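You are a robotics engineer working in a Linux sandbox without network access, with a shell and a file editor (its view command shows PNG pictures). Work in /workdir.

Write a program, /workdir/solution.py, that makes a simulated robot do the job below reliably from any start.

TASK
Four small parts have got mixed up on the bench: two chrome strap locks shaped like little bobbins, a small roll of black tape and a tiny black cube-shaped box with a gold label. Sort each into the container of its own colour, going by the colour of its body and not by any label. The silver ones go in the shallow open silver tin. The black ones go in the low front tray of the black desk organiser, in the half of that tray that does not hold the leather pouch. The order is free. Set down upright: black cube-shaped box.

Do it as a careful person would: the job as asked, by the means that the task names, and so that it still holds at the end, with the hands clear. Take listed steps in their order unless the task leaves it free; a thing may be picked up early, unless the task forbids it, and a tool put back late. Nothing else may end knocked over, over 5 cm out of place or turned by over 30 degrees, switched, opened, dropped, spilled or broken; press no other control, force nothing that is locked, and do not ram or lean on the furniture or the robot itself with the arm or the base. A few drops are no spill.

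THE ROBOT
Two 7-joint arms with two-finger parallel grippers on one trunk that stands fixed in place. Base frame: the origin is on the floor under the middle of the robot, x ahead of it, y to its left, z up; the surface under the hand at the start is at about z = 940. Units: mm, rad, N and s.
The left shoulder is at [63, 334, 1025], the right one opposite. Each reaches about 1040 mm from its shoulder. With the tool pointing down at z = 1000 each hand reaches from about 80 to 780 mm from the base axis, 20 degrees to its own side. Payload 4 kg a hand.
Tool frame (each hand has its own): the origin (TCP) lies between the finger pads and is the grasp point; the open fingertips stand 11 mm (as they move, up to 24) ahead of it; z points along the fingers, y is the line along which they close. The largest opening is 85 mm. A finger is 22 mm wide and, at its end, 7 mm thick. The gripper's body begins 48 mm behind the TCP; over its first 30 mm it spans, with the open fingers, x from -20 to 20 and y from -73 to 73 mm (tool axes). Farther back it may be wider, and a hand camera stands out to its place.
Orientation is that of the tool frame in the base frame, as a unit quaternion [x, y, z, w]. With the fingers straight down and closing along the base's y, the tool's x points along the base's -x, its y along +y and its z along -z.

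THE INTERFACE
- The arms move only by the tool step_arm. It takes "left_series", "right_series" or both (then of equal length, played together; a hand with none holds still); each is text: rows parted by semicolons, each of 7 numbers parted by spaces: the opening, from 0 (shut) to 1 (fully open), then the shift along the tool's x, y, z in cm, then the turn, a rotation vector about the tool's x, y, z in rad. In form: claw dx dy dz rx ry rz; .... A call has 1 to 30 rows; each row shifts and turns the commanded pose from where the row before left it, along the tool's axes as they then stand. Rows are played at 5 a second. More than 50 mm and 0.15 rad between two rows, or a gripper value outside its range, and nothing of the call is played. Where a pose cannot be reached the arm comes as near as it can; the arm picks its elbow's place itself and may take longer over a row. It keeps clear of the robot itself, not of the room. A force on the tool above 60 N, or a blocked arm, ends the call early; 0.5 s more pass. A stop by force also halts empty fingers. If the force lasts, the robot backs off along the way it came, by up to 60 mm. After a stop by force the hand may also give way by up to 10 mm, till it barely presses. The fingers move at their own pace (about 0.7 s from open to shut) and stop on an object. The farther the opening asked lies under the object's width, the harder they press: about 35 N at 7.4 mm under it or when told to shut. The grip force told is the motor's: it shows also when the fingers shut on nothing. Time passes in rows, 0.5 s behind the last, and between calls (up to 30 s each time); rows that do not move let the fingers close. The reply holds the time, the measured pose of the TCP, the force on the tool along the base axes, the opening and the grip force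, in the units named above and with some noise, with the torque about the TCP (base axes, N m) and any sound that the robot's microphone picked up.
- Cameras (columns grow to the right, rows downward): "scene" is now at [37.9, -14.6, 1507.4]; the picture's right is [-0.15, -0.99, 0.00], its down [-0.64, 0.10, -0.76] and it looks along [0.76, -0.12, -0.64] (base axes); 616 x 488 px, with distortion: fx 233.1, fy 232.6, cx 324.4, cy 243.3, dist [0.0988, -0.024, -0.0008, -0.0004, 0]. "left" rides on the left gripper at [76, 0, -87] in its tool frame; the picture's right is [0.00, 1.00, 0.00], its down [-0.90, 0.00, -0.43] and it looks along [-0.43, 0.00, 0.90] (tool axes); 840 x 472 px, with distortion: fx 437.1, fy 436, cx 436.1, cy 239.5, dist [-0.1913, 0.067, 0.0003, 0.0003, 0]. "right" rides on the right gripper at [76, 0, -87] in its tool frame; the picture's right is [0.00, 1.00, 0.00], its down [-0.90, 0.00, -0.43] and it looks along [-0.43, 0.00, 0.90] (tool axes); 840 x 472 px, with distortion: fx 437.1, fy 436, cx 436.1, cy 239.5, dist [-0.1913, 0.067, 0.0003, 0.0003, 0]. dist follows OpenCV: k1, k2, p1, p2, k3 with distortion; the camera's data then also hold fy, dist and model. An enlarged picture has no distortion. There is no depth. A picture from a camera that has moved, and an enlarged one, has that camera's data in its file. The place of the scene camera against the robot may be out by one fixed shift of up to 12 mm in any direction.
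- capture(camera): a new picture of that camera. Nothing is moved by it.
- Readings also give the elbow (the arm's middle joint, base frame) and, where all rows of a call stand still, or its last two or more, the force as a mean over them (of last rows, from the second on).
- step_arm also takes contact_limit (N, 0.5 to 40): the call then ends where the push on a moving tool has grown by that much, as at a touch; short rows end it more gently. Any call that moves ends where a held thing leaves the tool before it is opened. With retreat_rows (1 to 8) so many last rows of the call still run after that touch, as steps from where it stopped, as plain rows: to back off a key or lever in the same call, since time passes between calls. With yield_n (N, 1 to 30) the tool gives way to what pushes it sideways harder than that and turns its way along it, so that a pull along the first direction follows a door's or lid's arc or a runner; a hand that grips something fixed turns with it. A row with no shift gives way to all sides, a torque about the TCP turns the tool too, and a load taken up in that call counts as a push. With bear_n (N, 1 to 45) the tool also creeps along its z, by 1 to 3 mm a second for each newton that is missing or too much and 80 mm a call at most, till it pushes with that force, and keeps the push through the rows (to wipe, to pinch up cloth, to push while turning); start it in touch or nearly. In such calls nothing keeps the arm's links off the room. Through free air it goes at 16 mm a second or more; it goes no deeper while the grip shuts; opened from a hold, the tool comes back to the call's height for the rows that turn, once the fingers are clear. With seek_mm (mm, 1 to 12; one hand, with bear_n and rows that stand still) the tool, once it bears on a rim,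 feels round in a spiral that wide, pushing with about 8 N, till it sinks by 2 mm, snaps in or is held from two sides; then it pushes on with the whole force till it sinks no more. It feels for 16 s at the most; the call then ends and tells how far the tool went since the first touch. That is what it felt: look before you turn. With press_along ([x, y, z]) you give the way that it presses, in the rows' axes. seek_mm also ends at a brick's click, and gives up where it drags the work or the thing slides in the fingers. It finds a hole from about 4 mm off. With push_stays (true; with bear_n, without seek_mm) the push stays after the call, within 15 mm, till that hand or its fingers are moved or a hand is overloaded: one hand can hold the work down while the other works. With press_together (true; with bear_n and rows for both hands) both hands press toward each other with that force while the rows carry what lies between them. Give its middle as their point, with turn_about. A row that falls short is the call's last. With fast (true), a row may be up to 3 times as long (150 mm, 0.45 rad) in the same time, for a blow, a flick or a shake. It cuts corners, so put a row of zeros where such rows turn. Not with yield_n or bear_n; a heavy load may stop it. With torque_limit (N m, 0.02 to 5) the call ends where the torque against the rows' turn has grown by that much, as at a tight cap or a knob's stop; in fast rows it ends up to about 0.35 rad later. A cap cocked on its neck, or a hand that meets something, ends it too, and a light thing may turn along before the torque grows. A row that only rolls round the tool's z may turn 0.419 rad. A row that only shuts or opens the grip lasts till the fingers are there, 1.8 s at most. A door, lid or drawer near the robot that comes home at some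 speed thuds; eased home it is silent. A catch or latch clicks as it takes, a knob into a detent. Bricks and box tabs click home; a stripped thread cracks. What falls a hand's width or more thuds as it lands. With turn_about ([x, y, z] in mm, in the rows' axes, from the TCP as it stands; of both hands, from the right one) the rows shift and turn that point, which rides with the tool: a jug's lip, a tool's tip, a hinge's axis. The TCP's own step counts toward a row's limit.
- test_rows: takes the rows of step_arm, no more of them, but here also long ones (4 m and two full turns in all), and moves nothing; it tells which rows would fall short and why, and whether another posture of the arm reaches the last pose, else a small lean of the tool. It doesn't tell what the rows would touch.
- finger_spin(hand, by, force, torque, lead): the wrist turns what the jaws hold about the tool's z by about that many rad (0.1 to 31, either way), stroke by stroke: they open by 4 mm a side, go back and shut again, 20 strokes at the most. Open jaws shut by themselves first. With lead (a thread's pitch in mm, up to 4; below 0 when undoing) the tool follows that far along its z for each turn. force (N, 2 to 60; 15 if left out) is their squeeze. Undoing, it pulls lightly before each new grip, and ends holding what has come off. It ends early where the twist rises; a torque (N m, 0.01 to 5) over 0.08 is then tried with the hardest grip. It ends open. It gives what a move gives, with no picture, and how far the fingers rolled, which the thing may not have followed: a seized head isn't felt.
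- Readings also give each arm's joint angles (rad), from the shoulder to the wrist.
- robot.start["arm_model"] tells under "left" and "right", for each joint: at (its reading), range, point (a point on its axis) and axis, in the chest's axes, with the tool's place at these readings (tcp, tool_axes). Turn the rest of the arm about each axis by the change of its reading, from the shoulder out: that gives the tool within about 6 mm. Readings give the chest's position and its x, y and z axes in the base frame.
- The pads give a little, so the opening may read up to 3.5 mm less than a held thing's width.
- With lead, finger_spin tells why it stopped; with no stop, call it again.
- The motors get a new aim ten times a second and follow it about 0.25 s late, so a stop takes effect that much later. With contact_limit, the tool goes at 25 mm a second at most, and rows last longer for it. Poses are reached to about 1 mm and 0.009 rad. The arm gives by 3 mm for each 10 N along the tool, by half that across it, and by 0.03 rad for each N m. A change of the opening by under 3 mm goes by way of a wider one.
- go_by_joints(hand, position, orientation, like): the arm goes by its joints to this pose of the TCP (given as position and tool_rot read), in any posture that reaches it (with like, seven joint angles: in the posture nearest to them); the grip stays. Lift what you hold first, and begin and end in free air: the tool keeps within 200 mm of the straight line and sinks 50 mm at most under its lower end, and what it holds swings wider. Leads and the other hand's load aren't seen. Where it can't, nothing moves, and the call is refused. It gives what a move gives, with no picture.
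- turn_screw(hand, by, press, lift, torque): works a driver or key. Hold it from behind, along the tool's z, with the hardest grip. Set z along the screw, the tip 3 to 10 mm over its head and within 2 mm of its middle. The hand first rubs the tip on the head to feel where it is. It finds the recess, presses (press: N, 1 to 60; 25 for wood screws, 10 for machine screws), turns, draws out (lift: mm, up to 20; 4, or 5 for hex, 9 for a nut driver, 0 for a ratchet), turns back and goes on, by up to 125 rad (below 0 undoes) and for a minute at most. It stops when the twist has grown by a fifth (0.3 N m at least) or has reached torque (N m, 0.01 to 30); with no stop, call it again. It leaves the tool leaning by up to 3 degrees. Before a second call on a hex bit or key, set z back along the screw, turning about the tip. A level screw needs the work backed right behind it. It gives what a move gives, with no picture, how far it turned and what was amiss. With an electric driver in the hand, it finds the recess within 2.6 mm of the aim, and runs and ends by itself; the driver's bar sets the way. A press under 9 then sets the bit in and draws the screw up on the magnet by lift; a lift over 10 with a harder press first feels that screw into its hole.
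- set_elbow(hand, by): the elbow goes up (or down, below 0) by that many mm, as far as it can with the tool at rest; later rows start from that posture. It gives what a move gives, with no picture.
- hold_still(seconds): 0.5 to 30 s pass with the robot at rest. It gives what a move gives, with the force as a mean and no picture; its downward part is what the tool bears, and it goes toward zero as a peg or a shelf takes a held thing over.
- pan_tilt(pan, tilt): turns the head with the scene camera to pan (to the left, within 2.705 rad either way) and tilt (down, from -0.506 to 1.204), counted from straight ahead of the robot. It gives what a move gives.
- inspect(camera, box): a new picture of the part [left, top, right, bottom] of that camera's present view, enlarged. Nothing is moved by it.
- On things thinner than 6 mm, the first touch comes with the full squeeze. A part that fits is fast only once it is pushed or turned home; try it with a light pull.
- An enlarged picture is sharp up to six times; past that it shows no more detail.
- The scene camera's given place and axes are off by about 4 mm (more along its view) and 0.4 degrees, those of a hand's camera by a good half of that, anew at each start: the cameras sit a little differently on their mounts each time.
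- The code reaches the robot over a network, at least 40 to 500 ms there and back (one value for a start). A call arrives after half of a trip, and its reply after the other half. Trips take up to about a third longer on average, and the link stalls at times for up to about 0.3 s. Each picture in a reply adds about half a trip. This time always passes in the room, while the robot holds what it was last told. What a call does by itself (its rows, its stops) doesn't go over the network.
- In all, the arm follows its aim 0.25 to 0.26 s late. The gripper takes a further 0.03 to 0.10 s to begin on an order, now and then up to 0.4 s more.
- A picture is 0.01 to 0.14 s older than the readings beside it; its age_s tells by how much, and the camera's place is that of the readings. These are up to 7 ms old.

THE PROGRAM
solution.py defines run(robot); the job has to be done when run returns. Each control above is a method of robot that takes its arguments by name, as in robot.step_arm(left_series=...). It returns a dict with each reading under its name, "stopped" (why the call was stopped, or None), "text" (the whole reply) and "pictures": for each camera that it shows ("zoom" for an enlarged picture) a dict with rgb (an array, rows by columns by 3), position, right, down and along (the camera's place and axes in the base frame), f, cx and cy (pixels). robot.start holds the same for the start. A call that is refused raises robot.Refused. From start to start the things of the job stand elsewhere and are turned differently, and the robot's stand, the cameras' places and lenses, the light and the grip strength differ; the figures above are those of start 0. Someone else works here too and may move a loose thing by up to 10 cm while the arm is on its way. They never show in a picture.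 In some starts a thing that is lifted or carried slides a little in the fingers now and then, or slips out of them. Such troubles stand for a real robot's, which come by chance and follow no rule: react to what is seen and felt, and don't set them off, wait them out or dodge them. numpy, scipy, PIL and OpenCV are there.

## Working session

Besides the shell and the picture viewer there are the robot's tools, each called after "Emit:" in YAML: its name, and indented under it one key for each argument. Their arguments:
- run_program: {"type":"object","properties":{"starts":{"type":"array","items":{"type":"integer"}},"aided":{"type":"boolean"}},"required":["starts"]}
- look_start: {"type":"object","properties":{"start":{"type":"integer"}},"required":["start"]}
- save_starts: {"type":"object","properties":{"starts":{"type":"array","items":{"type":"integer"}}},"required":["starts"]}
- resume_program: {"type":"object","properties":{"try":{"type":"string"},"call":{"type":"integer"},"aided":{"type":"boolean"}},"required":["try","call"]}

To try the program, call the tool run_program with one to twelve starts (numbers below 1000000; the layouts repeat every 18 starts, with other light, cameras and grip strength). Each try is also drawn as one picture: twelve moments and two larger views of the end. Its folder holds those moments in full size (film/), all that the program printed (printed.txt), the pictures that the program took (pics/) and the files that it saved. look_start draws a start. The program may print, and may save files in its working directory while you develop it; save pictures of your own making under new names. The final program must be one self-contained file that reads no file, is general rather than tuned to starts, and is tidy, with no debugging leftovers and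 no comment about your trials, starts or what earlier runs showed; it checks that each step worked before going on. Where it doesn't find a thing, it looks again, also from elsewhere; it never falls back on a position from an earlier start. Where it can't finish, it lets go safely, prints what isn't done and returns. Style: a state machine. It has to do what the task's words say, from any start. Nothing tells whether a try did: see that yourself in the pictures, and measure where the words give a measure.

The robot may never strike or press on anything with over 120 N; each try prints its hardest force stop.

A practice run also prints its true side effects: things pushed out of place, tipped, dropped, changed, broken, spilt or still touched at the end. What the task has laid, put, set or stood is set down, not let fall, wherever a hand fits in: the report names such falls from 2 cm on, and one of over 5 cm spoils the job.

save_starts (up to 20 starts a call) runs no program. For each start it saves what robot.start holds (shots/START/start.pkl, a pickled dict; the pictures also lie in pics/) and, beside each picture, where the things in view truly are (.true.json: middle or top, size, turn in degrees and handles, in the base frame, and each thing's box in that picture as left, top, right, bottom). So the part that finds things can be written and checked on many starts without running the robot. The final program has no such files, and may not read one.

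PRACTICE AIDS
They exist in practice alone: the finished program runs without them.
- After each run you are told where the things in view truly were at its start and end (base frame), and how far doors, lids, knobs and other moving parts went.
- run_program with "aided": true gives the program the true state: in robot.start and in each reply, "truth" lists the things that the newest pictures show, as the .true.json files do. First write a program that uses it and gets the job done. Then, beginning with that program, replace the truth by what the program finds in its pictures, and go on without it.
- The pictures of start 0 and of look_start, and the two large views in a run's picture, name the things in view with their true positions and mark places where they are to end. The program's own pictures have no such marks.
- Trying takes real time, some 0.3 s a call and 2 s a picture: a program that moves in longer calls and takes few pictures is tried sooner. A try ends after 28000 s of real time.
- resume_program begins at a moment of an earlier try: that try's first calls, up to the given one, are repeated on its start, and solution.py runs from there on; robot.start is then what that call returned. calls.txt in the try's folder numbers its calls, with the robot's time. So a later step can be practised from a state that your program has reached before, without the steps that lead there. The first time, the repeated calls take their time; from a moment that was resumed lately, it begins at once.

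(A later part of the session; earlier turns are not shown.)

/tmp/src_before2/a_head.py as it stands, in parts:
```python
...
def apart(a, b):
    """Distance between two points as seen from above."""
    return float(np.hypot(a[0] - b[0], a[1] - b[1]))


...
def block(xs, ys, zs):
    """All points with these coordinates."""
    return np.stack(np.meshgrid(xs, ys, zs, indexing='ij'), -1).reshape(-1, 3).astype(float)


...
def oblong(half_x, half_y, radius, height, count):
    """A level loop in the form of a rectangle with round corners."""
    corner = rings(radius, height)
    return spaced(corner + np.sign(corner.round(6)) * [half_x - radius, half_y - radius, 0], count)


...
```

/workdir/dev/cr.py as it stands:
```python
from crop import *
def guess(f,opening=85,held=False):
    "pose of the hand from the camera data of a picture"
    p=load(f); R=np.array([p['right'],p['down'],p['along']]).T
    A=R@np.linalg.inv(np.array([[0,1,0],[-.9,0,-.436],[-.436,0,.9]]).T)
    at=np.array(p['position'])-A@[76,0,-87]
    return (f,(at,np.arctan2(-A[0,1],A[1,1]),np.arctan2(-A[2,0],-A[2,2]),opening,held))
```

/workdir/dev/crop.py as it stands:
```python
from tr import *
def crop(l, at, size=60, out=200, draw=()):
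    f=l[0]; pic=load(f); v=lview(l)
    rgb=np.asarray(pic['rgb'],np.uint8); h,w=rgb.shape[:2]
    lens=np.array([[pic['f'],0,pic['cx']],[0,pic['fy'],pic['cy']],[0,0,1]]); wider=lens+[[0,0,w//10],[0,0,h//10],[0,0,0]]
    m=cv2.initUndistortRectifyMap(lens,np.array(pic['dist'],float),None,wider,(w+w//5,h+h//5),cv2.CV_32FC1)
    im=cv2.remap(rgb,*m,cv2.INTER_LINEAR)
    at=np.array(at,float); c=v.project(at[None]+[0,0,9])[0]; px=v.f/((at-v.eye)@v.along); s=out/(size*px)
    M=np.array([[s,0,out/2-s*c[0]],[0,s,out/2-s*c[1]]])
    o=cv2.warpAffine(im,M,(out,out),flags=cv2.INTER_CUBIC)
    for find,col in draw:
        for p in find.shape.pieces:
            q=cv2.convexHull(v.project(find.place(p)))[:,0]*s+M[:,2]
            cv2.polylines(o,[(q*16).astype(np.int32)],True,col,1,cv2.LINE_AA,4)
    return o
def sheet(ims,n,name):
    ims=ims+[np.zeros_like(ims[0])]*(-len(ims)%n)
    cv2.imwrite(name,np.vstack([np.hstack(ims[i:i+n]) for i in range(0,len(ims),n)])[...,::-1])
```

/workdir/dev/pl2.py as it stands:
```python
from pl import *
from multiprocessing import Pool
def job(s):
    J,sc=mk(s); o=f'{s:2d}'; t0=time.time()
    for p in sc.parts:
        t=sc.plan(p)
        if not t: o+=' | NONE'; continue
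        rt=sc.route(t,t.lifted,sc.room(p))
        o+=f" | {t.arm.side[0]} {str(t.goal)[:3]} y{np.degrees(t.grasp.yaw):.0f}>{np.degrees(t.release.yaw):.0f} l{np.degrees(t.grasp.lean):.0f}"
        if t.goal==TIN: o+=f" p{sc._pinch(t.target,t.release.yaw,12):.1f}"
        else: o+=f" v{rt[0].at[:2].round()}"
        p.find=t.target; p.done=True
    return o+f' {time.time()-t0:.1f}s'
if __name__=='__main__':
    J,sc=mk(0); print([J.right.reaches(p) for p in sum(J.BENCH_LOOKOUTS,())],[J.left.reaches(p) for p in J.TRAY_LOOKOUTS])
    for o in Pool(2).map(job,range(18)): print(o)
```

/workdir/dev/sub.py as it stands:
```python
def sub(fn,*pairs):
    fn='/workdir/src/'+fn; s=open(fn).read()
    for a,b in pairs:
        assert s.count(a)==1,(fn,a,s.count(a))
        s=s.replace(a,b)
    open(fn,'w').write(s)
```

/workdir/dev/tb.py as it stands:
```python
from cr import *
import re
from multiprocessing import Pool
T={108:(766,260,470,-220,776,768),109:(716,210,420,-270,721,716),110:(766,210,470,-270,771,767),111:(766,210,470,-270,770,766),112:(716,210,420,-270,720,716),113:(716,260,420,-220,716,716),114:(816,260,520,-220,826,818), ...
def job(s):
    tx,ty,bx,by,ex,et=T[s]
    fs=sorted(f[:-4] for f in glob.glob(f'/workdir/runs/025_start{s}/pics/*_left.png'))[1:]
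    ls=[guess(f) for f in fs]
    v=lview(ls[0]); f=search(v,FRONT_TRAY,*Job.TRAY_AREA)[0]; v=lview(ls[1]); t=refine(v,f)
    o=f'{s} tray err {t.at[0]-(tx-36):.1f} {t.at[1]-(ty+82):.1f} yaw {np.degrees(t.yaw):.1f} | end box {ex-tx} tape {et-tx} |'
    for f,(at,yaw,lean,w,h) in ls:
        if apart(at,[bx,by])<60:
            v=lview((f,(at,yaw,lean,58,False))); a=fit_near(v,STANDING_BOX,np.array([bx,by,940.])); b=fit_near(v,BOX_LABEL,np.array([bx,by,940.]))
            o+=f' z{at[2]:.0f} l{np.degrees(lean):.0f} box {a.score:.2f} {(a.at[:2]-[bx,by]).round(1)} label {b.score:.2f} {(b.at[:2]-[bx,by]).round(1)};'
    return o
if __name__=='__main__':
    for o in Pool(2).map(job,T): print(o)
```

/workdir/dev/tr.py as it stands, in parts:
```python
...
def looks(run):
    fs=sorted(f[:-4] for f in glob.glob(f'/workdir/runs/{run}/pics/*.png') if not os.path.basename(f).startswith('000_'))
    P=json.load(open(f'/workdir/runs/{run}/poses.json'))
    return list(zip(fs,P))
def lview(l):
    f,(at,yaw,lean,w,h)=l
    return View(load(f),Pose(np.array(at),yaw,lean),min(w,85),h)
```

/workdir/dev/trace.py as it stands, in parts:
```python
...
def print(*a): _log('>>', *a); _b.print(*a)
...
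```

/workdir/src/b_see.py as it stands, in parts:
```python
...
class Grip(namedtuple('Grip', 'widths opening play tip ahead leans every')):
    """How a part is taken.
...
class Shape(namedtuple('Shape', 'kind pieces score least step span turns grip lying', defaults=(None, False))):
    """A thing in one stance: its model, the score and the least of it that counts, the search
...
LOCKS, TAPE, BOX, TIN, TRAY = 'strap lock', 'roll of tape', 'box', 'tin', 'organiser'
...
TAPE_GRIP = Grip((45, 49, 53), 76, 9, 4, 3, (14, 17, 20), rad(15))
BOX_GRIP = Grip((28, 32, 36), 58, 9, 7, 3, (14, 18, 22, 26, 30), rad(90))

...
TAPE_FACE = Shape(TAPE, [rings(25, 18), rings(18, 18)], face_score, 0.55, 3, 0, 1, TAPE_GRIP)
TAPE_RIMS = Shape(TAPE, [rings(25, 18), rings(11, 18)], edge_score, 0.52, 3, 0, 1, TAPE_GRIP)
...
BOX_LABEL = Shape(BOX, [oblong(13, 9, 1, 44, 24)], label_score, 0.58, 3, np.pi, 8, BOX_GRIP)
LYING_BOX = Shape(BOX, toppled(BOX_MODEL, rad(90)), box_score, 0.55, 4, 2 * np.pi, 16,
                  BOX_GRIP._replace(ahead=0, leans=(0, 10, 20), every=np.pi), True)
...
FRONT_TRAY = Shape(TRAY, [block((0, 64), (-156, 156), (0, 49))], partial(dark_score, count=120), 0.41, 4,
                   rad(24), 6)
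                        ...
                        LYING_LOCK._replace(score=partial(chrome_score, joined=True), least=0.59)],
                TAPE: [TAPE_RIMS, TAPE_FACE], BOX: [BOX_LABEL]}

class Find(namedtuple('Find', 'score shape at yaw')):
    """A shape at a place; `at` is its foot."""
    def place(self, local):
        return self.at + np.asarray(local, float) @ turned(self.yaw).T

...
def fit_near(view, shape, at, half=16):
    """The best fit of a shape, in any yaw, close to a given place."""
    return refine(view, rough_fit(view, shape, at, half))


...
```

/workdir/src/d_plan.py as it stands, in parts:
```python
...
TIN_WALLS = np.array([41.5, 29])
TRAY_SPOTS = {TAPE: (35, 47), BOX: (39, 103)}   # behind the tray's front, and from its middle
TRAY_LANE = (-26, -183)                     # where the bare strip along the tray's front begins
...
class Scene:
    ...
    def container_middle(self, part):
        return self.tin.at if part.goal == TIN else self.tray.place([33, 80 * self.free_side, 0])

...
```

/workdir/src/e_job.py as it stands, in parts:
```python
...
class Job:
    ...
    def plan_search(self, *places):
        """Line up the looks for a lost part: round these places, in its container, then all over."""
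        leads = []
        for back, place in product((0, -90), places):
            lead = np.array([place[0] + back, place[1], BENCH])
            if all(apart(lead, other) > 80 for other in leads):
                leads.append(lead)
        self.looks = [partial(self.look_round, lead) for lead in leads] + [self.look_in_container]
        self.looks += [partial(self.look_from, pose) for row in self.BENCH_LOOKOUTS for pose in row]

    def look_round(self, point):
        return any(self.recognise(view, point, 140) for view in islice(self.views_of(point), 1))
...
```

```bash
cd /workdir/dev; cat > tc.py <<'E'
from cr import *
from tb import T
from multiprocessing import Pool
SQ=BOX_LABEL._replace(pieces=[oblong(10,9,1,44,24)])
def job(s):
    tx,ty,bx,by,ex,et=T[s]
    fs=sorted(f[:-4] for f in glob.glob(f'/workdir/runs/025_start{s}/pics/*_left.png'))[1:]
    ls=[guess(f) for f in fs]; o=str(s)
    tray=Find(1,FRONT_TRAY,np.array([tx-36,ty+82,940.]),0)
    places=tray.place(block([33],-np.array([40,66,92,118]),[8]))
    for l in ls[1:]:
        if apart(l[1][0],[tx,ty])<150:
            v=lview(l); o+=f' | {os.path.basename(l[0])[:3]}'+''.join(f' {max(fit_near(v,S,p).score for p in places):.2f}' for S in (BOX_LABEL,SQ))
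    return o
if __name__=='__main__':
    for o in Pool(2).map(job,T): print(o)
E
python3 tc.py; python3 - <<'E'
import sys; sys.path.insert(0,'/workdir/dev')
from cr import *
fs=sorted(f[:-4] for f in glob.glob('/workdir/runs/025_start115/pics/*_left.png'))[1:]
print([os.path.basename(f) for f in fs])
E
```

```text
108 | 005 0.26 0.22 | 080 0.24 0.22 | 097 0.42 0.81 | 100 0.48 0.80 | 102 0.49 0.78 | 104 0.49 0.80 | 107 0.55 0.78
109 | 004 0.20 0.21 | 078 0.24 0.24 | 095 0.81 0.67
110 | 005 0.25 0.21 | 079 0.24 0.22 | 096 0.80 0.66
111 | 005 0.25 0.23 | 078 0.23 0.21 | 095 0.80 0.65
112 | 005 0.25 0.23 | 079 0.24 0.28 | 096 0.77 0.51
113 | 004 0.21 0.21 | 092 0.25 0.23 | 109 0.74 0.50
114 | 005 0.20 0.10 | 081 0.19 0.21 | 098 0.45 0.82 | 101 0.44 0.81 | 103 0.44 0.77 | 105 0.44 0.80
115 | 005 0.21 0.27 | 080 0.23 0.18 | 082 0.21 0.12 | 108 0.22 0.23 | 124 0.81 0.65
116 | 005 0.26 0.23 | 080 0.24 0.23 | 097 0.79 0.53
['002_left', '005_left', '063_left', '065_left', '080_left', '082_left', '085_left', '087_left', '089_left', '091_left', '094_left', '096_left', '098_left', '101_left', '103_left', '105_left', '108_left', '110_left', '112_left', '124_left']
```

```bash
cd /workdir/dev; python3 - <<'E'
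from sub import sub
sub('b_see.py',
("""                TAPE: [TAPE_RIMS, TAPE_FACE], BOX: [BOX_LABEL]}""",
"""                TAPE: [TAPE_RIMS, TAPE_FACE], BOX: [BOX_LABEL, HALF_HIDDEN_LABEL]}"""),
("""LYING_BOX = Shape(""","""HALF_HIDDEN_LABEL = BOX_LABEL._replace(pieces=[oblong(10, 9, 1, 44, 24)])
LYING_BOX = Shape("""),
("Grip((28, 32, 36), 58, 9, 7, 3,","Grip((28, 32, 36), 58, 9, 7, 5,"),
)
sub('d_plan.py',("BOX: (39, 103)","BOX: (36.5, 103)"))
sub('e_job.py',
('''        """Line up the looks for a lost part: round these places, in its container, then all over."""''',
'''        """Line up the looks for a lost part: round these places and in its container, then all over."""'''),
("""        self.looks = [partial(self.look_round, lead) for lead in leads] + [self.look_in_container]
""","""        self.looks = [partial(self.look_round, lead) for lead in leads]
        over_container = apart(places[0], self.scene.container_middle(self.part)) < 60
        self.looks.insert(0 if over_container else len(leads), self.look_in_container)
"""))
E
./mk.sh; python3 pl2.py > /tmp/plans_after2.txt; diff <(sed 's/ p-\?[0-9.]* / /g; s/ [0-9.]*s$//; s/ v\[[^]]*\]//g' /tmp/plans_after.txt) <(sed 's/ p-\?[0-9.]* / /g; s/ [0-9.]*s$//; s/ v\[[^]]*\]//g' /tmp/plans_after2.txt); ./mk.sh dev/trace.py
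```

```text
1302 solution.py
1347 solution.py
```

Emit:
run_program:
  starts: [114,115,117,118,119,120,121,122,123,124,125]

```text
start 114: the program ran to its end; ended at 180 s after 78 calls; force stops 0; side effects: none; picture: runs/026_start114/film.png
truly, at the start (base frame, mm): chrome strap lock middle [381.0, -58.0, 952.0], turned 82.0 degrees; pick tin middle [723.0, -59.0, 950.0], turned 34.0 degrees; chrome strap lock middle [463.0, -182.0, 952.0], turned 125.0 degrees; roll of black tape middle [338.0, -144.0, 949.0], turned 162.0 degrees; black shim box middle [520.0, -220.0, 959.0], turned 0.0 degrees; seventh string fine tuner middle [418.0, 138.0, 1011.0], turned to -0.0 degrees (shut -900.0, open 900.0); sixth string fine tuner middle [428.0, 137.0, 1010.0], turned to -0.0 degrees (shut -900.0, open 900.0); fifth string fine tuner middle [439.0, 136.0, 1010.0], turned to -0.0 degrees (shut -900.0, open 900.0); fourth string fine tuner middle [449.0, 135.0, 1010.0], turned to -0.0 degrees (shut -900.0, open 900.0); third string fine tuner middle [460.0, 134.0, 1010.0], turned to -0.0 degrees (shut -900.0, open 900.0); second string fine tuner middle [470.0, 132.0, 1010.0], turned to -0.0 degrees (shut -900.0, open 900.0); floating bridge middle [451.0, 157.0, 1002.0], turned to 0.0 degrees (shut 0.0, open 11.0); first string fine tuner middle [481.0, 131.0, 1011.0], turned to -0.0 degrees (shut -900.0, open 900.0); strap button middle [443.0, 58.0, 966.0], turned to -0.0 degrees (shut 0.0, open 360.0); pale green cloth middle [342.0, 41.0, 949.0], its own corners [[354.0, 79.0, 945.0], [390.0, 48.0, 965.0], [334.0, -10.0, 943.0], [290.0, 36.0, 946.0]], 98% lying open; guitar volume knob middle [535.0, 164.0, 1009.0], turned to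 0.0 degrees (shut 0.0, open 300.0)
truly, at the end (base frame, mm): chrome strap lock middle [710.0, -71.0, 956.0], turned 82.0 degrees; pick tin middle [723.0, -59.0, 950.0], turned 34.0 degrees; chrome strap lock middle [739.0, -49.0, 956.0], turned 124.0 degrees; roll of black tape middle [817.0, 300.0, 957.0], turned 162.0 degrees; organiser front tray top [816.0, 260.0, 944.0], turned 0.0 degrees; black shim box middle [819.0, 240.0, 967.0], turned 0.0 degrees; electric guitar middle [477.0, 546.0, 1024.0], turned -4.0 degrees; high b string middle [494.0, 492.0, 1055.0], slid to -0.0 (shut 0.0, open 3.0); third string middle [486.0, 493.0, 1055.0], slid to -0.0 (shut 0.0, open 3.0); high e string middle [503.0, 491.0, 1055.0], slid to -0.0 (shut 0.0, open 3.0); fourth string middle [477.0, 493.0, 1055.0], slid to -0.0 (shut 0.0, open 3.0); fifth string middle [468.0, 494.0, 1055.0], slid to -0.0 (shut 0.0, open 3.0); low e string middle [460.0, 494.0, 1055.0], slid to -0.0 (shut 0.0, open 3.0); low b string middle [451.0, 495.0, 1055.0], slid to -0.0 (shut 0.0, open 3.0); tremolo arm middle [556.0, 172.0, 1040.0], turned to 0.1 degrees (shut 0.0, open -100.0); guitar volume knob middle [535.0, 164.0, 1009.0], turned to 0.0 degrees (shut 0.0, open 300.0)
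truly, parts that move: seventh string fine tuner turns from -900 (shut) to 900 (open) degrees: -0 at the start, -0 to -0 on the way, -0 at the end; sixth string fine tuner turns from -900 (shut) to 900 (open) degrees: -0 at the start, -0 to -0 on the way, -0 at the end; fifth string fine tuner turns from -900 (shut) to 900 (open) degrees: -0 at the start, -0 to -0 on the way, -0 at the end; fourth string fine tuner turns from -900 (shut) to 900 (open) degrees: -0 at the start, -0 to -0 on the way, -0 at the end; third string fine tuner turns from -900 (shut) to 900 (open) degrees: -0 at the start, -0 to -0 on the way, -0 at the end; second string fine tuner turns from -900 (shut) to 900 (open) degrees: -0 at the start, -0 to -0 on the way, -0 at the end; floating bridge turns from 0 (shut) to 11 (open) degrees: 0 at the start, 0 to 0 on the way, 0 at the end; first string fine tuner turns from -900 (shut) to 900 (open) degrees: -0 at the start, -0 to -0 on the way, -0 at the end
All four parts are in their containers.

start 115: the program ran to its end; ended at 163 s after 90 calls; force stops 0; side effects: none; picture: runs/026_start115/film.png
truly, at the start (base frame, mm): chrome strap lock middle [413.0, -178.0, 952.0], turned 159.0 degrees; pick tin middle [590.0, -85.0, 950.0], turned 104.0 degrees; chrome strap lock middle [314.0, -318.0, 952.0], turned -79.0 degrees; roll of black tape middle [229.0, -239.0, 949.0], turned 58.0 degrees; organiser front tray top [766.0, 210.0, 944.0], turned 0.0 degrees; black shim box middle [470.0, -270.0, 959.0], turned 0.0 degrees; seventh string fine tuner middle [368.0, 88.0, 1011.0], turned to -0.0 degrees (shut -900.0, open 900.0); sixth string fine tuner middle [378.0, 87.0, 1010.0], turned to -0.0 degrees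 (shut -900.0, open 900.0); fifth string fine tuner middle [389.0, 86.0, 1010.0], turned to -0.0 degrees (shut -900.0, open 900.0); fourth string fine tuner middle [399.0, 85.0, 1010.0], turned to -0.0 degrees (shut -900.0, open 900.0); third string fine tuner middle [410.0, 84.0, 1010.0], turned to -0.0 degrees (shut -900.0, open 900.0); second string fine tuner middle [420.0, 82.0, 1010.0], turned to -0.0 degrees (shut -900.0, open 900.0); first string fine tuner middle [431.0, 81.0, 1011.0], turned to -0.0 degrees (shut -900.0, open 900.0); floating bridge middle [401.0, 107.0, 1002.0], turned to 0.0 degrees (shut 0.0, open 11.0); tremolo arm middle [506.0, 122.0, 1040.0], turned to 0.1 degrees (shut 0.0, open -100.0); guitar volume knob middle [485.0, 114.0, 1009.0], turned to 0.0 degrees (shut 0.0, open 300.0)
truly, at the end (base frame, mm): chrome strap lock middle [592.0, -104.0, 956.0], turned 159.0 degrees; pick tin middle [590.0, -85.0, 950.0], turned 104.0 degrees; chrome strap lock middle [586.0, -69.0, 956.0], turned -78.0 degrees; roll of black tape middle [768.0, 253.0, 957.0], turned 61.0 degrees; organiser front tray top [766.0, 210.0, 944.0], turned 0.0 degrees; black shim box middle [767.0, 195.0, 967.0], turned 1.0 degrees; high e string middle [453.0, 441.0, 1055.0], slid to -0.0 (shut 0.0, open 3.0); high b string middle [444.0, 442.0, 1055.0], slid to -0.0 (shut 0.0, open 3.0); third string middle [436.0, 443.0, 1055.0], slid to -0.0 (shut 0.0, open 3.0); fourth string middle [427.0, 443.0, 1055.0], slid to -0.0 (shut 0.0, open 3.0); fifth string middle [418.0, 444.0, 1055.0], slid to -0.0 (shut 0.0, open 3.0); low e string middle [410.0, 444.0, 1055.0], slid to -0.0 (shut 0.0, open 3.0); low b string middle [401.0, 445.0, 1055.0], slid to -0.0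 (shut 0.0, open 3.0); electric guitar middle [427.0, 496.0, 1024.0], turned -4.0 degrees; tremolo arm middle [506.0, 122.0, 1040.0], turned to 0.1 degrees (shut 0.0, open -100.0); rubber work mat middle [444.0, 341.0, 941.0], turned 0.0 degrees
truly, parts that move: seventh string fine tuner turns from -900 (shut) to 900 (open) degrees: -0 at the start, -0 to -0 on the way, -0 at the end; sixth string fine tuner turns from -900 (shut) to 900 (open) degrees: -0 at the start, -0 to -0 on the way, -0 at the end; fifth string fine tuner turns from -900 (shut) to 900 (open) degrees: -0 at the start, -0 to -0 on the way, -0 at the end; fourth string fine tuner turns from -900 (shut) to 900 (open) degrees: -0 at the start, -0 to -0 on the way, -0 at the end; third string fine tuner turns from -900 (shut) to 900 (open) degrees: -0 at the start, -0 to -0 on the way, -0 at the end; second string fine tuner turns from -900 (shut) to 900 (open) degrees: -0 at the start, -0 to -0 on the way, -0 at the end; first string fine tuner turns from -900 (shut) to 900 (open) degrees: -0 at the start, -0 to -0 on the way, -0 at the end; floating bridge turns from 0 (shut) to 11 (open) degrees: 0 at the start, 0 to 0 on the way, 0 at the end
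The strap lock is not where it was seen.
All four parts are in their containers.

start 117: the program ran to its end; ended at 153 s after 78 calls; force stops 0; side effects: none; picture: runs/026_start117/film.png
truly, at the start (base frame, mm): chrome strap lock middle [287.0, -179.0, 952.0], turned 143.0 degrees; pick tin middle [355.0, -91.0, 950.0], turned 28.0 degrees; chrome strap lock middle [301.0, -363.0, 952.0], turned -50.0 degrees; roll of black tape middle [215.0, -171.0, 949.0], turned 2.0 degrees; organiser front tray top [716.0, 260.0, 944.0], turned 0.0 degrees; black shim box middle [420.0, -220.0, 959.0], turned 0.0 degrees; first string fine tuner middle [381.0, 131.0, 1011.0], turned to -0.0 degrees (shut -900.0, open 900.0); second string fine tuner middle [370.0, 132.0, 1010.0], turned to -0.0 degrees (shut -900.0, open 900.0); third string fine tuner middle [360.0, 134.0, 1010.0], turned to -0.0 degrees (shut -900.0, open 900.0); fourth string fine tuner middle [349.0, 135.0, 1010.0], turned to -0.0 degrees (shut -900.0, open 900.0); fifth string fine tuner middle [339.0, 136.0, 1010.0], turned to -0.0 degrees (shut -900.0, open 900.0); sixth string fine tuner middle [328.0, 137.0, 1010.0], turned to -0.0 degrees (shut -900.0, open 900.0); seventh string fine tuner middle [318.0, 138.0, 1011.0], turned to -0.0 degrees (shut -900.0, open 900.0); tremolo arm middle [456.0, 172.0, 1040.0], turned to 0.1 degrees (shut 0.0, open -100.0); floating bridge middle [351.0, 157.0, 1002.0], turned to 0.0 degrees (shut 0.0, open 11.0); guitar tone knob middle [469.0, 118.0, 1004.0], turned to 300.0 degrees (shut 0.0, open 300.0)
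truly, at the end (base frame, mm): chrome strap lock middle [341.0, -97.0, 956.0], turned 159.0 degrees; pick tin middle [355.0, -91.0, 950.0], turned 28.0 degrees; chrome strap lock middle [372.0, -83.0, 956.0], turned -49.0 degrees; roll of black tape middle [717.0, 303.0, 957.0], turned 1.0 degrees; organiser front tray top [716.0, 260.0, 944.0], turned 0.0 degrees; black shim box middle [720.0, 245.0, 967.0], turned 0.0 degrees; tremolo arm middle [456.0, 172.0, 1040.0], turned to 0.1 degrees (shut 0.0, open -100.0); high e string middle [403.0, 491.0, 1055.0], slid to -0.0 (shut 0.0, open 3.0); high b string middle [394.0, 492.0, 1055.0], slid to -0.0 (shut 0.0, open 3.0); pickup switch middle [463.0, 192.0, 1014.0], turned to 30.0 degrees (shut -30.0, open 30.0); third string middle [386.0, 493.0, 1055.0], slid to -0.0 (shut 0.0, open 3.0); fourth string middle [377.0, 493.0, 1055.0], slid to -0.0 (shut 0.0, open 3.0); electric guitar middle [377.0, 546.0, 1024.0], turned -4.0 degrees; fifth string middle [368.0, 494.0, 1055.0], slid to -0.0 (shut 0.0, open 3.0); low e string middle [360.0, 494.0, 1055.0], slid to -0.0 (shut 0.0, open 3.0); low b string middle [351.0, 495.0, 1055.0], slid to -0.0 (shut 0.0, open 3.0)
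truly, parts that move: first string fine tuner turns from -900 (shut) to 900 (open) degrees: -0 at the start, -0 to -0 on the way, -0 at the end; second string fine tuner turns from -900 (shut) to 900 (open) degrees: -0 at the start, -0 to -0 on the way, -0 at the end; third string fine tuner turns from -900 (shut) to 900 (open) degrees: -0 at the start, -0 to -0 on the way, -0 at the end; fourth string fine tuner turns from -900 (shut) to 900 (open) degrees: -0 at the start, -0 to -0 on the way, -0 at the end; fifth string fine tuner turns from -900 (shut) to 900 (open) degrees: -0 at the start, -0 to -0 on the way, -0 at the end; sixth string fine tuner turns from -900 (shut) to 900 (open) degrees: -0 at the start, -0 to -0 on the way, -0 at the end; seventh string fine tuner turns from -900 (shut) to 900 (open) degrees: -0 at the start, -0 to -0 on the way, -0 at the end; tremolo arm turns from 0 (shut) to -100 (open) degrees: 0.1 at the start, 0.1 to 0.1 on the way, 0.1 at the end
All four parts are in their containers.

start 118: the program ran to its end; ended at 180 s after 100 calls; force stops 0; side effects: none; picture: runs/026_start118/film.png
truly, at the start (base frame, mm): chrome strap lock middle [556.0, -17.0, 952.0], turned -10.0 degrees; pick tin middle [706.0, 11.0, 950.0], turned 54.0 degrees; chrome strap lock middle [234.0, -140.0, 952.0], turned 171.0 degrees; roll of black tape middle [316.0, -222.0, 949.0], turned 147.0 degrees; organiser front tray top [766.0, 310.0, 944.0], turned 0.0 degrees; black shim box middle [470.0, -170.0, 959.0], turned 0.0 degrees; seventh string fine tuner middle [368.0, 188.0, 1011.0], turned to -0.0 degrees (shut -900.0, open 900.0); sixth string fine tuner middle [378.0, 187.0, 1010.0], turned to -0.0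 degrees (shut -900.0, open 900.0); fifth string fine tuner middle [389.0, 186.0, 1010.0], turned to -0.0 degrees (shut -900.0, open 900.0); fourth string fine tuner middle [399.0, 185.0, 1010.0], turned to -0.0 degrees (shut -900.0, open 900.0); third string fine tuner middle [410.0, 184.0, 1010.0], turned to -0.0 degrees (shut -900.0, open 900.0); second string fine tuner middle [420.0, 182.0, 1010.0], turned to -0.0 degrees (shut -900.0, open 900.0); first string fine tuner middle [431.0, 181.0, 1011.0], turned to -0.0 degrees (shut -900.0, open 900.0); floating bridge middle [401.0, 207.0, 1002.0], turned to 0.0 degrees (shut 0.0, open 11.0); strap button middle [393.0, 108.0, 966.0], turned to -0.0 degrees (shut 0.0, open 360.0); tremolo arm middle [506.0, 222.0, 1040.0], turned to 0.1 degrees (shut 0.0, open -100.0)
truly, at the end (base frame, mm): chrome strap lock middle [697.0, -7.0, 956.0], turned 80.0 degrees; pick tin middle [706.0, 11.0, 950.0], turned 54.0 degrees; chrome strap lock middle [720.0, 21.0, 952.0], turned -64.0 degrees; roll of black tape middle [767.0, 351.0, 957.0], turned 148.0 degrees; organiser front tray top [766.0, 310.0, 944.0], turned 0.0 degrees; black shim box middle [768.0, 292.0, 967.0], turned -1.0 degrees; tremolo arm middle [506.0, 222.0, 1040.0], turned to 0.1 degrees (shut 0.0, open -100.0); electric guitar middle [427.0, 596.0, 1024.0], turned -4.0 degrees; guitar volume knob middle [485.0, 214.0, 1009.0], turned to 0.0 degrees (shut 0.0, open 300.0); floating bridge middle [401.0, 207.0, 1002.0], turned to 0.0 degrees (shut 0.0, open 11.0); high e string middle [453.0, 541.0, 1055.0], slid to -0.0 (shut 0.0, open 3.0); high b string middle [444.0, 542.0, 1055.0], slid to -0.0 (shut 0.0, open 3.0); guitar tone knob middle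 [519.0, 168.0, 1004.0], turned to 300.0 degrees (shut 0.0, open 300.0); third string middle [436.0, 543.0, 1055.0], slid to -0.0 (shut 0.0, open 3.0); fourth string middle [427.0, 543.0, 1055.0], slid to -0.0 (shut 0.0, open 3.0); fifth string middle [418.0, 544.0, 1055.0], slid to -0.0 (shut 0.0, open 3.0)
truly, parts that move: seventh string fine tuner turns from -900 (shut) to 900 (open) degrees: -0 at the start, -0 to -0 on the way, -0 at the end; sixth string fine tuner turns from -900 (shut) to 900 (open) degrees: -0 at the start, -0 to -0 on the way, -0 at the end; fifth string fine tuner turns from -900 (shut) to 900 (open) degrees: -0 at the start, -0 to -0 on the way, -0 at the end; fourth string fine tuner turns from -900 (shut) to 900 (open) degrees: -0 at the start, -0 to -0 on the way, -0 at the end; third string fine tuner turns from -900 (shut) to 900 (open) degrees: -0 at the start, -0 to -0 on the way, -0 at the end; second string fine tuner turns from -900 (shut) to 900 (open) degrees: -0 at the start, -0 to -0 on the way, -0 at the end; first string fine tuner turns from -900 (shut) to 900 (open) degrees: -0 at the start, -0 to -0 on the way, -0 at the end; floating bridge turns from 0 (shut) to 11 (open) degrees: 0 at the start, 0 to 0 on the way, 0 at the end
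Setback in CARRY: stopped in row 16 (right hand): the held thing left the tool; the commanded pose is now the measured one
All four parts are in their containers.

start 119: the program ran to its end; ended at 142 s after 78 calls; force stops 0; side effects: none; picture: runs/026_start119/film.png
truly, at the start (base frame, mm): chrome strap lock middle [577.0, -47.0, 952.0], turned 122.0 degrees; pick tin middle [658.0, -55.0, 950.0], turned 63.0 degrees; chrome strap lock middle [271.0, -205.0, 952.0], turned 16.0 degrees; roll of black tape middle [260.0, -92.0, 949.0], turned -12.0 degrees; organiser front tray top [766.0, 260.0, 944.0], turned 0.0 degrees; black shim box middle [470.0, -220.0, 959.0], turned 0.0 degrees; black shim box lid middle [470.0, -220.0, 981.0], turned 0.0 degrees; seventh string fine tuner middle [368.0, 138.0, 1011.0], turned to -0.0 degrees (shut -900.0, open 900.0); sixth string fine tuner middle [378.0, 137.0, 1010.0], turned to -0.0 degrees (shut -900.0, open 900.0); fifth string fine tuner middle [389.0, 136.0, 1010.0], turned to -0.0 degrees (shut -900.0, open 900.0); fourth string fine tuner middle [399.0, 135.0, 1010.0], turned to -0.0 degrees (shut -900.0, open 900.0); third string fine tuner middle [410.0, 134.0, 1010.0], turned to -0.0 degrees (shut -900.0, open 900.0); second string fine tuner middle [420.0, 132.0, 1010.0], turned to -0.0 degrees (shut -900.0, open 900.0); first string fine tuner middle [431.0, 131.0, 1011.0], turned to -0.0 degrees (shut -900.0, open 900.0); floating bridge middle [401.0, 157.0, 1002.0], turned to 0.0 degrees (shut 0.0, open 11.0); tremolo arm middle [506.0, 172.0, 1040.0], turned to 0.1 degrees (shut 0.0, open -100.0)
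truly, at the end (base frame, mm): chrome strap lock middle [648.0, -73.0, 956.0], turned 122.0 degrees; pick tin middle [657.0, -57.0, 950.0], turned 63.0 degrees; chrome strap lock middle [663.0, -43.0, 956.0], turned 16.0 degrees; roll of black tape middle [766.0, 296.0, 957.0], turned -26.0 degrees; organiser front tray top [766.0, 260.0, 944.0], turned 0.0 degrees; black shim box middle [765.0, 238.0, 967.0], turned 0.0 degrees; high e string middle [453.0, 491.0, 1055.0], slid to -0.0 (shut 0.0, open 3.0); high b string middle [444.0, 492.0, 1055.0], slid to -0.0 (shut 0.0, open 3.0); electric guitar middle [427.0, 546.0, 1024.0], turned -4.0 degrees; third string middle [436.0, 493.0, 1055.0], slid to -0.0 (shut 0.0, open 3.0); fourth string middle [427.0, 493.0, 1055.0], slid to -0.0 (shut 0.0, open 3.0); fifth string middle [418.0, 494.0, 1055.0], slid to -0.0 (shut 0.0, open 3.0); tremolo arm middle [506.0, 172.0, 1040.0], turned to 0.1 degrees (shut 0.0, open -100.0); low e string middle [410.0, 494.0, 1055.0], slid to -0.0 (shut 0.0, open 3.0); low b string middle [401.0, 495.0, 1055.0], slid to -0.0 (shut 0.0, open 3.0); guitar volume knob middle [485.0, 164.0, 1009.0], turned to 0.0 degrees (shut 0.0, open 300.0)
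truly, parts that move: seventh string fine tuner turns from -900 (shut) to 900 (open) degrees: -0 at the start, -0 to -0 on the way, -0 at the end; sixth string fine tuner turns from -900 (shut) to 900 (open) degrees: -0 at the start, -0 to -0 on the way, -0 at the end; fifth string fine tuner turns from -900 (shut) to 900 (open) degrees: -0 at the start, -0 to -0 on the way, -0 at the end; fourth string fine tuner turns from -900 (shut) to 900 (open) degrees: -0 at the start, -0 to -0 on the way, -0 at the end; third string fine tuner turns from -900 (shut) to 900 (open) degrees: -0 at the start, -0 to -0 on the way, -0 at the end; second string fine tuner turns from -900 (shut) to 900 (open) degrees: -0 at the start, -0 to -0 on the way, -0 at the end; first string fine tuner turns from -900 (shut) to 900 (open) degrees: -0 at the start, -0 to -0 on the way, -0 at the end; floating bridge turns from 0 (shut) to 11 (open) degrees: 0 at the start, 0 to 0 on the way, 0 at the end
All four parts are in their containers.

start 120: the program ran to its end; ended at 141 s after 78 calls; force stops 0; side effects: none; picture: runs/026_start120/film.png
truly, at the start (base frame, mm): chrome strap lock middle [302.0, -96.0, 952.0], turned 20.0 degrees; pick tin middle [699.0, -64.0, 950.0], turned 11.0 degrees; chrome strap lock middle [366.0, -86.0, 952.0], turned 25.0 degrees; roll of black tape middle [300.0, -181.0, 949.0], turned -89.0 degrees; black shim box middle [520.0, -220.0, 959.0], turned 0.0 degrees; seventh string fine tuner middle [418.0, 138.0, 1011.0], turned to -0.0 degrees (shut -900.0, open 900.0); sixth string fine tuner middle [428.0, 137.0, 1010.0], turned to -0.0 degrees (shut -900.0, open 900.0); fifth string fine tuner middle [439.0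, 136.0, 1010.0], turned to -0.0 degrees (shut -900.0, open 900.0); fourth string fine tuner middle [449.0, 135.0, 1010.0], turned to -0.0 degrees (shut -900.0, open 900.0); third string fine tuner middle [460.0, 134.0, 1010.0], turned to -0.0 degrees (shut -900.0, open 900.0); floating bridge middle [451.0, 157.0, 1002.0], turned to 0.0 degrees (shut 0.0, open 11.0); second string fine tuner middle [470.0, 132.0, 1010.0], turned to -0.0 degrees (shut -900.0, open 900.0); first string fine tuner middle [481.0, 131.0, 1011.0], turned to -0.0 degrees (shut -900.0, open 900.0); strap button middle [443.0, 58.0, 966.0], turned to -0.0 degrees (shut 0.0, open 360.0); pale green cloth middle [342.0, 41.0, 949.0], its own corners [[354.0, 79.0, 945.0], [390.0, 48.0, 965.0], [334.0, -10.0, 943.0], [290.0, 36.0, 946.0]], 98% lying open; guitar volume knob middle [535.0, 164.0, 1009.0], turned to 0.0 degrees (shut 0.0, open 300.0)
truly, at the end (base frame, mm): chrome strap lock middle [685.0, -72.0, 956.0], turned 35.0 degrees; pick tin middle [699.0, -64.0, 950.0], turned 11.0 degrees; chrome strap lock middle [719.0, -62.0, 956.0], turned 25.0 degrees; roll of black tape middle [816.0, 300.0, 957.0], turned -82.0 degrees; organiser front tray top [816.0, 260.0, 944.0], turned 0.0 degrees; black shim box middle [816.0, 241.0, 967.0], turned 0.0 degrees; electric guitar middle [477.0, 546.0, 1024.0], turned -4.0 degrees; high b string middle [494.0, 492.0, 1055.0], slid to -0.0 (shut 0.0, open 3.0); high e string middle [503.0, 491.0, 1055.0], slid to -0.0 (shut 0.0, open 3.0); third string middle [486.0, 493.0, 1055.0], slid to -0.0 (shut 0.0, open 3.0); fourth string middle [477.0, 493.0, 1055.0], slid to -0.0 (shut 0.0, open 3.0); fifth string middle [468.0, 494.0, 1055.0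], slid to -0.0 (shut 0.0, open 3.0); low e string middle [460.0, 494.0, 1055.0], slid to -0.0 (shut 0.0, open 3.0); low b string middle [451.0, 495.0, 1055.0], slid to -0.0 (shut 0.0, open 3.0); tremolo arm middle [556.0, 172.0, 1040.0], turned to 0.1 degrees (shut 0.0, open -100.0); guitar volume knob middle [535.0, 164.0, 1009.0], turned to 0.0 degrees (shut 0.0, open 300.0)
truly, parts that move: seventh string fine tuner turns from -900 (shut) to 900 (open) degrees: -0 at the start, -0 to -0 on the way, -0 at the end; sixth string fine tuner turns from -900 (shut) to 900 (open) degrees: -0 at the start, -0 to -0 on the way, -0 at the end; fifth string fine tuner turns from -900 (shut) to 900 (open) degrees: -0 at the start, -0 to -0 on the way, -0 at the end; fourth string fine tuner turns from -900 (shut) to 900 (open) degrees: -0 at the start, -0 to -0 on the way, -0 at the end; third string fine tuner turns from -900 (shut) to 900 (open) degrees: -0 at the start, -0 to -0 on the way, -0 at the end; floating bridge turns from 0 (shut) to 11 (open) degrees: 0 at the start, 0 to 0 on the way, 0 at the end; second string fine tuner turns from -900 (shut) to 900 (open) degrees: -0 at the start, -0 to -0 on the way, -0 at the end; first string fine tuner turns from -900 (shut) to 900 (open) degrees: -0 at the start, -0 to -0 on the way, -0 at the end
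All four parts are in their containers.

start 121: the program ran to its end; ended at 155 s after 78 calls; force stops 0; side effects: none; picture: runs/026_start121/film.png
truly, at the start (base frame, mm): chrome strap lock middle [508.0, 34.0, 952.0], turned 116.0 degrees; pick tin middle [692.0, -1.0, 950.0], turned -42.0 degrees; chrome strap lock middle [430.0, -177.0, 952.0], turned -104.0 degrees; roll of black tape middle [318.0, -187.0, 949.0], turned -64.0 degrees; organiser front tray top [766.0, 310.0, 944.0], turned 0.0 degrees; black shim box middle [470.0, -170.0, 959.0], turned 0.0 degrees; seventh string fine tuner middle [368.0, 188.0, 1011.0], turned to -0.0 degrees (shut -900.0, open 900.0); sixth string fine tuner middle [378.0, 187.0, 1010.0], turned to -0.0 degrees (shut -900.0, open 900.0); fifth string fine tuner middle [389.0, 186.0, 1010.0], turned to -0.0 degrees (shut -900.0, open 900.0); fourth string fine tuner middle [399.0, 185.0, 1010.0], turned to -0.0 degrees (shut -900.0, open 900.0); third string fine tuner middle [410.0, 184.0, 1010.0], turned to -0.0 degrees (shut -900.0, open 900.0); second string fine tuner middle [420.0, 182.0, 1010.0], turned to -0.0 degrees (shut -900.0, open 900.0); first string fine tuner middle [431.0, 181.0, 1011.0], turned to -0.0 degrees (shut -900.0, open 900.0); floating bridge middle [401.0, 207.0, 1002.0], turned to 0.0 degrees (shut 0.0, open 11.0); black shim box lid middle [470.0, -170.0, 981.0], turned 0.0 degrees; strap button middle [393.0, 108.0, 966.0], turned to -0.0 degrees (shut 0.0, open 360.0)
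truly, at the end (base frame, mm): chrome strap lock middle [705.0, -14.0, 956.0], turned 70.0 degrees; pick tin middle [692.0, -1.0, 950.0], turned -42.0 degrees; chrome strap lock middle [680.0, 7.0, 956.0], turned -119.0 degrees; roll of black tape middle [766.0, 351.0, 957.0], turned -64.0 degrees; organiser front tray top [766.0, 310.0, 944.0], turned 0.0 degrees; black shim box middle [766.0, 294.0, 967.0], turned 0.0 degrees; tremolo arm middle [506.0, 222.0, 1040.0], turned to 0.1 degrees (shut 0.0, open -100.0); electric guitar middle [427.0, 596.0, 1024.0], turned -4.0 degrees; guitar volume knob middle [485.0, 214.0, 1009.0], turned to 0.0 degrees (shut 0.0, open 300.0); floating bridge middle [401.0, 207.0, 1002.0], turned to 0.0 degrees (shut 0.0, open 11.0); high e string middle [453.0, 541.0, 1055.0], slid to -0.0 (shut 0.0, open 3.0); high b string middle [444.0, 542.0, 1055.0], slid to -0.0 (shut 0.0, open 3.0); guitar tone knob middle [519.0, 168.0, 1004.0], turned to 300.0 degrees (shut 0.0, open 300.0); third string middle [436.0, 543.0, 1055.0], slid to -0.0 (shut 0.0, open 3.0); fourth string middle [427.0, 543.0, 1055.0], slid to -0.0 (shut 0.0, open 3.0); fifth string middle [418.0, 544.0, 1055.0], slid to -0.0 (shut 0.0, open 3.0)
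truly, parts that move: seventh string fine tuner turns from -900 (shut) to 900 (open) degrees: -0 at the start, -0 to -0 on the way, -0 at the end; sixth string fine tuner turns from -900 (shut) to 900 (open) degrees: -0 at the start, -0 to -0 on the way, -0 at the end; fifth string fine tuner turns from -900 (shut) to 900 (open) degrees: -0 at the start, -0 to -0 on the way, -0 at the end; fourth string fine tuner turns from -900 (shut) to 900 (open) degrees: -0 at the start, -0 to -0 on the way, -0 at the end; third string fine tuner turns from -900 (shut) to 900 (open) degrees: -0 at the start, -0 to -0 on the way, -0 at the end; second string fine tuner turns from -900 (shut) to 900 (open) degrees: -0 at the start, -0 to -0 on the way, -0 at the end; first string fine tuner turns from -900 (shut) to 900 (open) degrees: -0 at the start, -0 to -0 on the way, -0 at the end; floating bridge turns from 0 (shut) to 11 (open) degrees: 0 at the start, 0 to 0 on the way, 0 at the end
All four parts are in their containers.

start 122: the program ran to its end; ended at 170 s after 92 calls; force stops 0; side effects: none; picture: runs/026_start122/film.png
truly, at the start (base frame, mm): chrome strap lock middle [403.0, -239.0, 952.0], turned -163.0 degrees; pick tin middle [663.0, -77.0, 950.0], turned 0.0 degrees; chrome strap lock middle [195.0, -139.0, 952.0], turned -59.0 degrees; roll of black tape middle [373.0, -96.0, 949.0], turned -141.0 degrees; organiser front tray top [766.0, 260.0, 944.0], turned 0.0 degrees; black shim box middle [470.0, -220.0, 959.0], turned 0.0 degrees; seventh string fine tuner middle [368.0, 138.0, 1011.0], turned to -0.0 degrees (shut -900.0, open 900.0); sixth string fine tuner middle [378.0, 137.0, 1010.0], turned to -0.0 degrees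 (shut -900.0, open 900.0); fifth string fine tuner middle [389.0, 136.0, 1010.0], turned to -0.0 degrees (shut -900.0, open 900.0); fourth string fine tuner middle [399.0, 135.0, 1010.0], turned to -0.0 degrees (shut -900.0, open 900.0); third string fine tuner middle [410.0, 134.0, 1010.0], turned to -0.0 degrees (shut -900.0, open 900.0); second string fine tuner middle [420.0, 132.0, 1010.0], turned to -0.0 degrees (shut -900.0, open 900.0); first string fine tuner middle [431.0, 131.0, 1011.0], turned to -0.0 degrees (shut -900.0, open 900.0); floating bridge middle [401.0, 157.0, 1002.0], turned to 0.0 degrees (shut 0.0, open 11.0); black shim box lid middle [470.0, -220.0, 981.0], turned 0.0 degrees; tremolo arm middle [506.0, 172.0, 1040.0], turned to 0.1 degrees (shut 0.0, open -100.0)
truly, at the end (base frame, mm): chrome strap lock middle [680.0, -80.0, 956.0], turned -165.0 degrees; pick tin middle [663.0, -78.0, 950.0], turned 1.0 degrees; chrome strap lock middle [647.0, -84.0, 956.0], turned -66.0 degrees; roll of black tape middle [766.0, 301.0, 957.0], turned -141.0 degrees; organiser front tray top [766.0, 260.0, 944.0], turned 0.0 degrees; black shim box middle [769.0, 244.0, 967.0], turned 0.0 degrees; high e string middle [453.0, 491.0, 1055.0], slid to -0.0 (shut 0.0, open 3.0); high b string middle [444.0, 492.0, 1055.0], slid to -0.0 (shut 0.0, open 3.0); electric guitar middle [427.0, 546.0, 1024.0], turned -4.0 degrees; third string middle [436.0, 493.0, 1055.0], slid to -0.0 (shut 0.0, open 3.0); fourth string middle [427.0, 493.0, 1055.0], slid to -0.0 (shut 0.0, open 3.0); fifth string middle [418.0, 494.0, 1055.0], slid to -0.0 (shut 0.0, open 3.0); tremolo arm middle [506.0, 172.0, 1040.0], turned to 0.1 degrees (shut 0.0, open -100.0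); low e string middle [410.0, 494.0, 1055.0], slid to -0.0 (shut 0.0, open 3.0); low b string middle [401.0, 495.0, 1055.0], slid to -0.0 (shut 0.0, open 3.0); pickup switch middle [513.0, 192.0, 1014.0], turned to 30.0 degrees (shut -30.0, open 30.0)
truly, parts that move: seventh string fine tuner turns from -900 (shut) to 900 (open) degrees: -0 at the start, -0 to -0 on the way, -0 at the end; sixth string fine tuner turns from -900 (shut) to 900 (open) degrees: -0 at the start, -0 to -0 on the way, -0 at the end; fifth string fine tuner turns from -900 (shut) to 900 (open) degrees: -0 at the start, -0 to -0 on the way, -0 at the end; fourth string fine tuner turns from -900 (shut) to 900 (open) degrees: -0 at the start, -0 to -0 on the way, -0 at the end; third string fine tuner turns from -900 (shut) to 900 (open) degrees: -0 at the start, -0 to -0 on the way, -0 at the end; second string fine tuner turns from -900 (shut) to 900 (open) degrees: -0 at the start, -0 to -0 on the way, -0 at the end; first string fine tuner turns from -900 (shut) to 900 (open) degrees: -0 at the start, -0 to -0 on the way, -0 at the end; floating bridge turns from 0 (shut) to 11 (open) degrees: 0 at the start, 0 to 0 on the way, 0 at the end
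The strap lock is not where it was seen.
All four parts are in their containers.

start 123: the program ran to its end; ended at 167 s after 90 calls; force stops 0; side effects: none; picture: runs/026_start123/film.png
truly, at the start (base frame, mm): chrome strap lock middle [439.0, -156.0, 952.0], turned 11.0 degrees; pick tin middle [818.0, -269.0, 950.0], turned 103.0 degrees; chrome strap lock middle [471.0, -299.0, 952.0], turned -176.0 degrees; roll of black tape middle [355.0, -359.0, 949.0], turned 20.0 degrees; organiser front tray top [816.0, 210.0, 944.0], turned 0.0 degrees; black shim box middle [520.0, -270.0, 959.0], turned 0.0 degrees; second string fine tuner middle [470.0, 82.0, 1010.0], turned to -0.0 degrees (shut -900.0, open 900.0); third string fine tuner middle [460.0, 84.0, 1010.0], turned to -0.0 degrees (shut -900.0, open 900.0); fourth string fine tuner middle [449.0, 85.0, 1010.0], turned to -0.0 degrees (shut -900.0, open 900.0); first string fine tuner middle [481.0, 81.0, 1011.0], turned to -0.0 degrees (shut -900.0, open 900.0); fifth string fine tuner middle [439.0, 86.0, 1010.0], turned to -0.0 degrees (shut -900.0, open 900.0); sixth string fine tuner middle [428.0, 87.0, 1010.0], turned to -0.0 degrees (shut -900.0, open 900.0); seventh string fine tuner middle [418.0, 88.0, 1011.0], turned to -0.0 degrees (shut -900.0, open 900.0); floating bridge middle [451.0, 107.0, 1002.0], turned to 0.0 degrees (shut 0.0, open 11.0); tremolo arm middle [556.0, 122.0, 1040.0], turned to 0.1 degrees (shut 0.0, open -100.0); guitar volume knob middle [535.0, 114.0, 1009.0], turned to 0.0 degrees (shut 0.0, open 300.0)
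truly, at the end (base frame, mm): chrome strap lock middle [820.0, -288.0, 956.0], turned 11.0 degrees; pick tin middle [818.0, -269.0, 950.0], turned 103.0 degrees; chrome strap lock middle [816.0, -251.0, 956.0], turned -167.0 degrees; roll of black tape middle [816.0, 251.0, 957.0], turned 45.0 degrees; organiser front tray top [816.0, 210.0, 944.0], turned 0.0 degrees; black shim box middle [819.0, 191.0, 967.0], turned 0.0 degrees; high b string middle [494.0, 442.0, 1055.0], slid to -0.0 (shut 0.0, open 3.0); third string middle [486.0, 443.0, 1055.0], slid to -0.0 (shut 0.0, open 3.0); high e string middle [503.0, 441.0, 1055.0], slid to -0.0 (shut 0.0, open 3.0); fourth string middle [477.0, 443.0, 1055.0], slid to -0.0 (shut 0.0, open 3.0); fifth string middle [468.0, 444.0, 1055.0], slid to -0.0 (shut 0.0, open 3.0); low e string middle [460.0, 444.0, 1055.0], slid to -0.0 (shut 0.0, open 3.0); low b string middle [451.0, 445.0, 1055.0], slid to -0.0 (shut 0.0, open 3.0); electric guitar middle [477.0, 496.0, 1024.0], turned -4.0 degrees; rubber work mat middle [494.0, 341.0, 941.0], turned 0.0 degrees; tremolo arm middle [556.0, 122.0, 1040.0], turned to 0.1 degrees (shut 0.0, open -100.0)
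truly, parts that move: second string fine tuner turns from -900 (shut) to 900 (open) degrees: -0 at the start, -0 to -0 on the way, -0 at the end; third string fine tuner turns from -900 (shut) to 900 (open) degrees: -0 at the start, -0 to -0 on the way, -0 at the end; fourth string fine tuner turns from -900 (shut) to 900 (open) degrees: -0 at the start, -0 to -0 on the way, -0 at the end; first string fine tuner turns from -900 (shut) to 900 (open) degrees: -0 at the start, -0 to -0 on the way, -0 at the end; fifth string fine tuner turns from -900 (shut) to 900 (open) degrees: -0 at the start, -0 to -0 on the way, -0 at the end; sixth string fine tuner turns from -900 (shut) to 900 (open) degrees: -0 at the start, -0 to -0 on the way, -0 at the end; seventh string fine tuner turns from -900 (shut) to 900 (open) degrees: -0 at the start, -0 to -0 on the way, -0 at the end; floating bridge turns from 0 (shut) to 11 (open) degrees: 0 at the start, 0 to 0 on the way, 0 at the end
The strap lock is not where it was seen.
All four parts are in their containers.

start 124: the program ran to its end; ended at 183 s after 92 calls; force stops 0; side effects: none; picture: runs/026_start124/film.png
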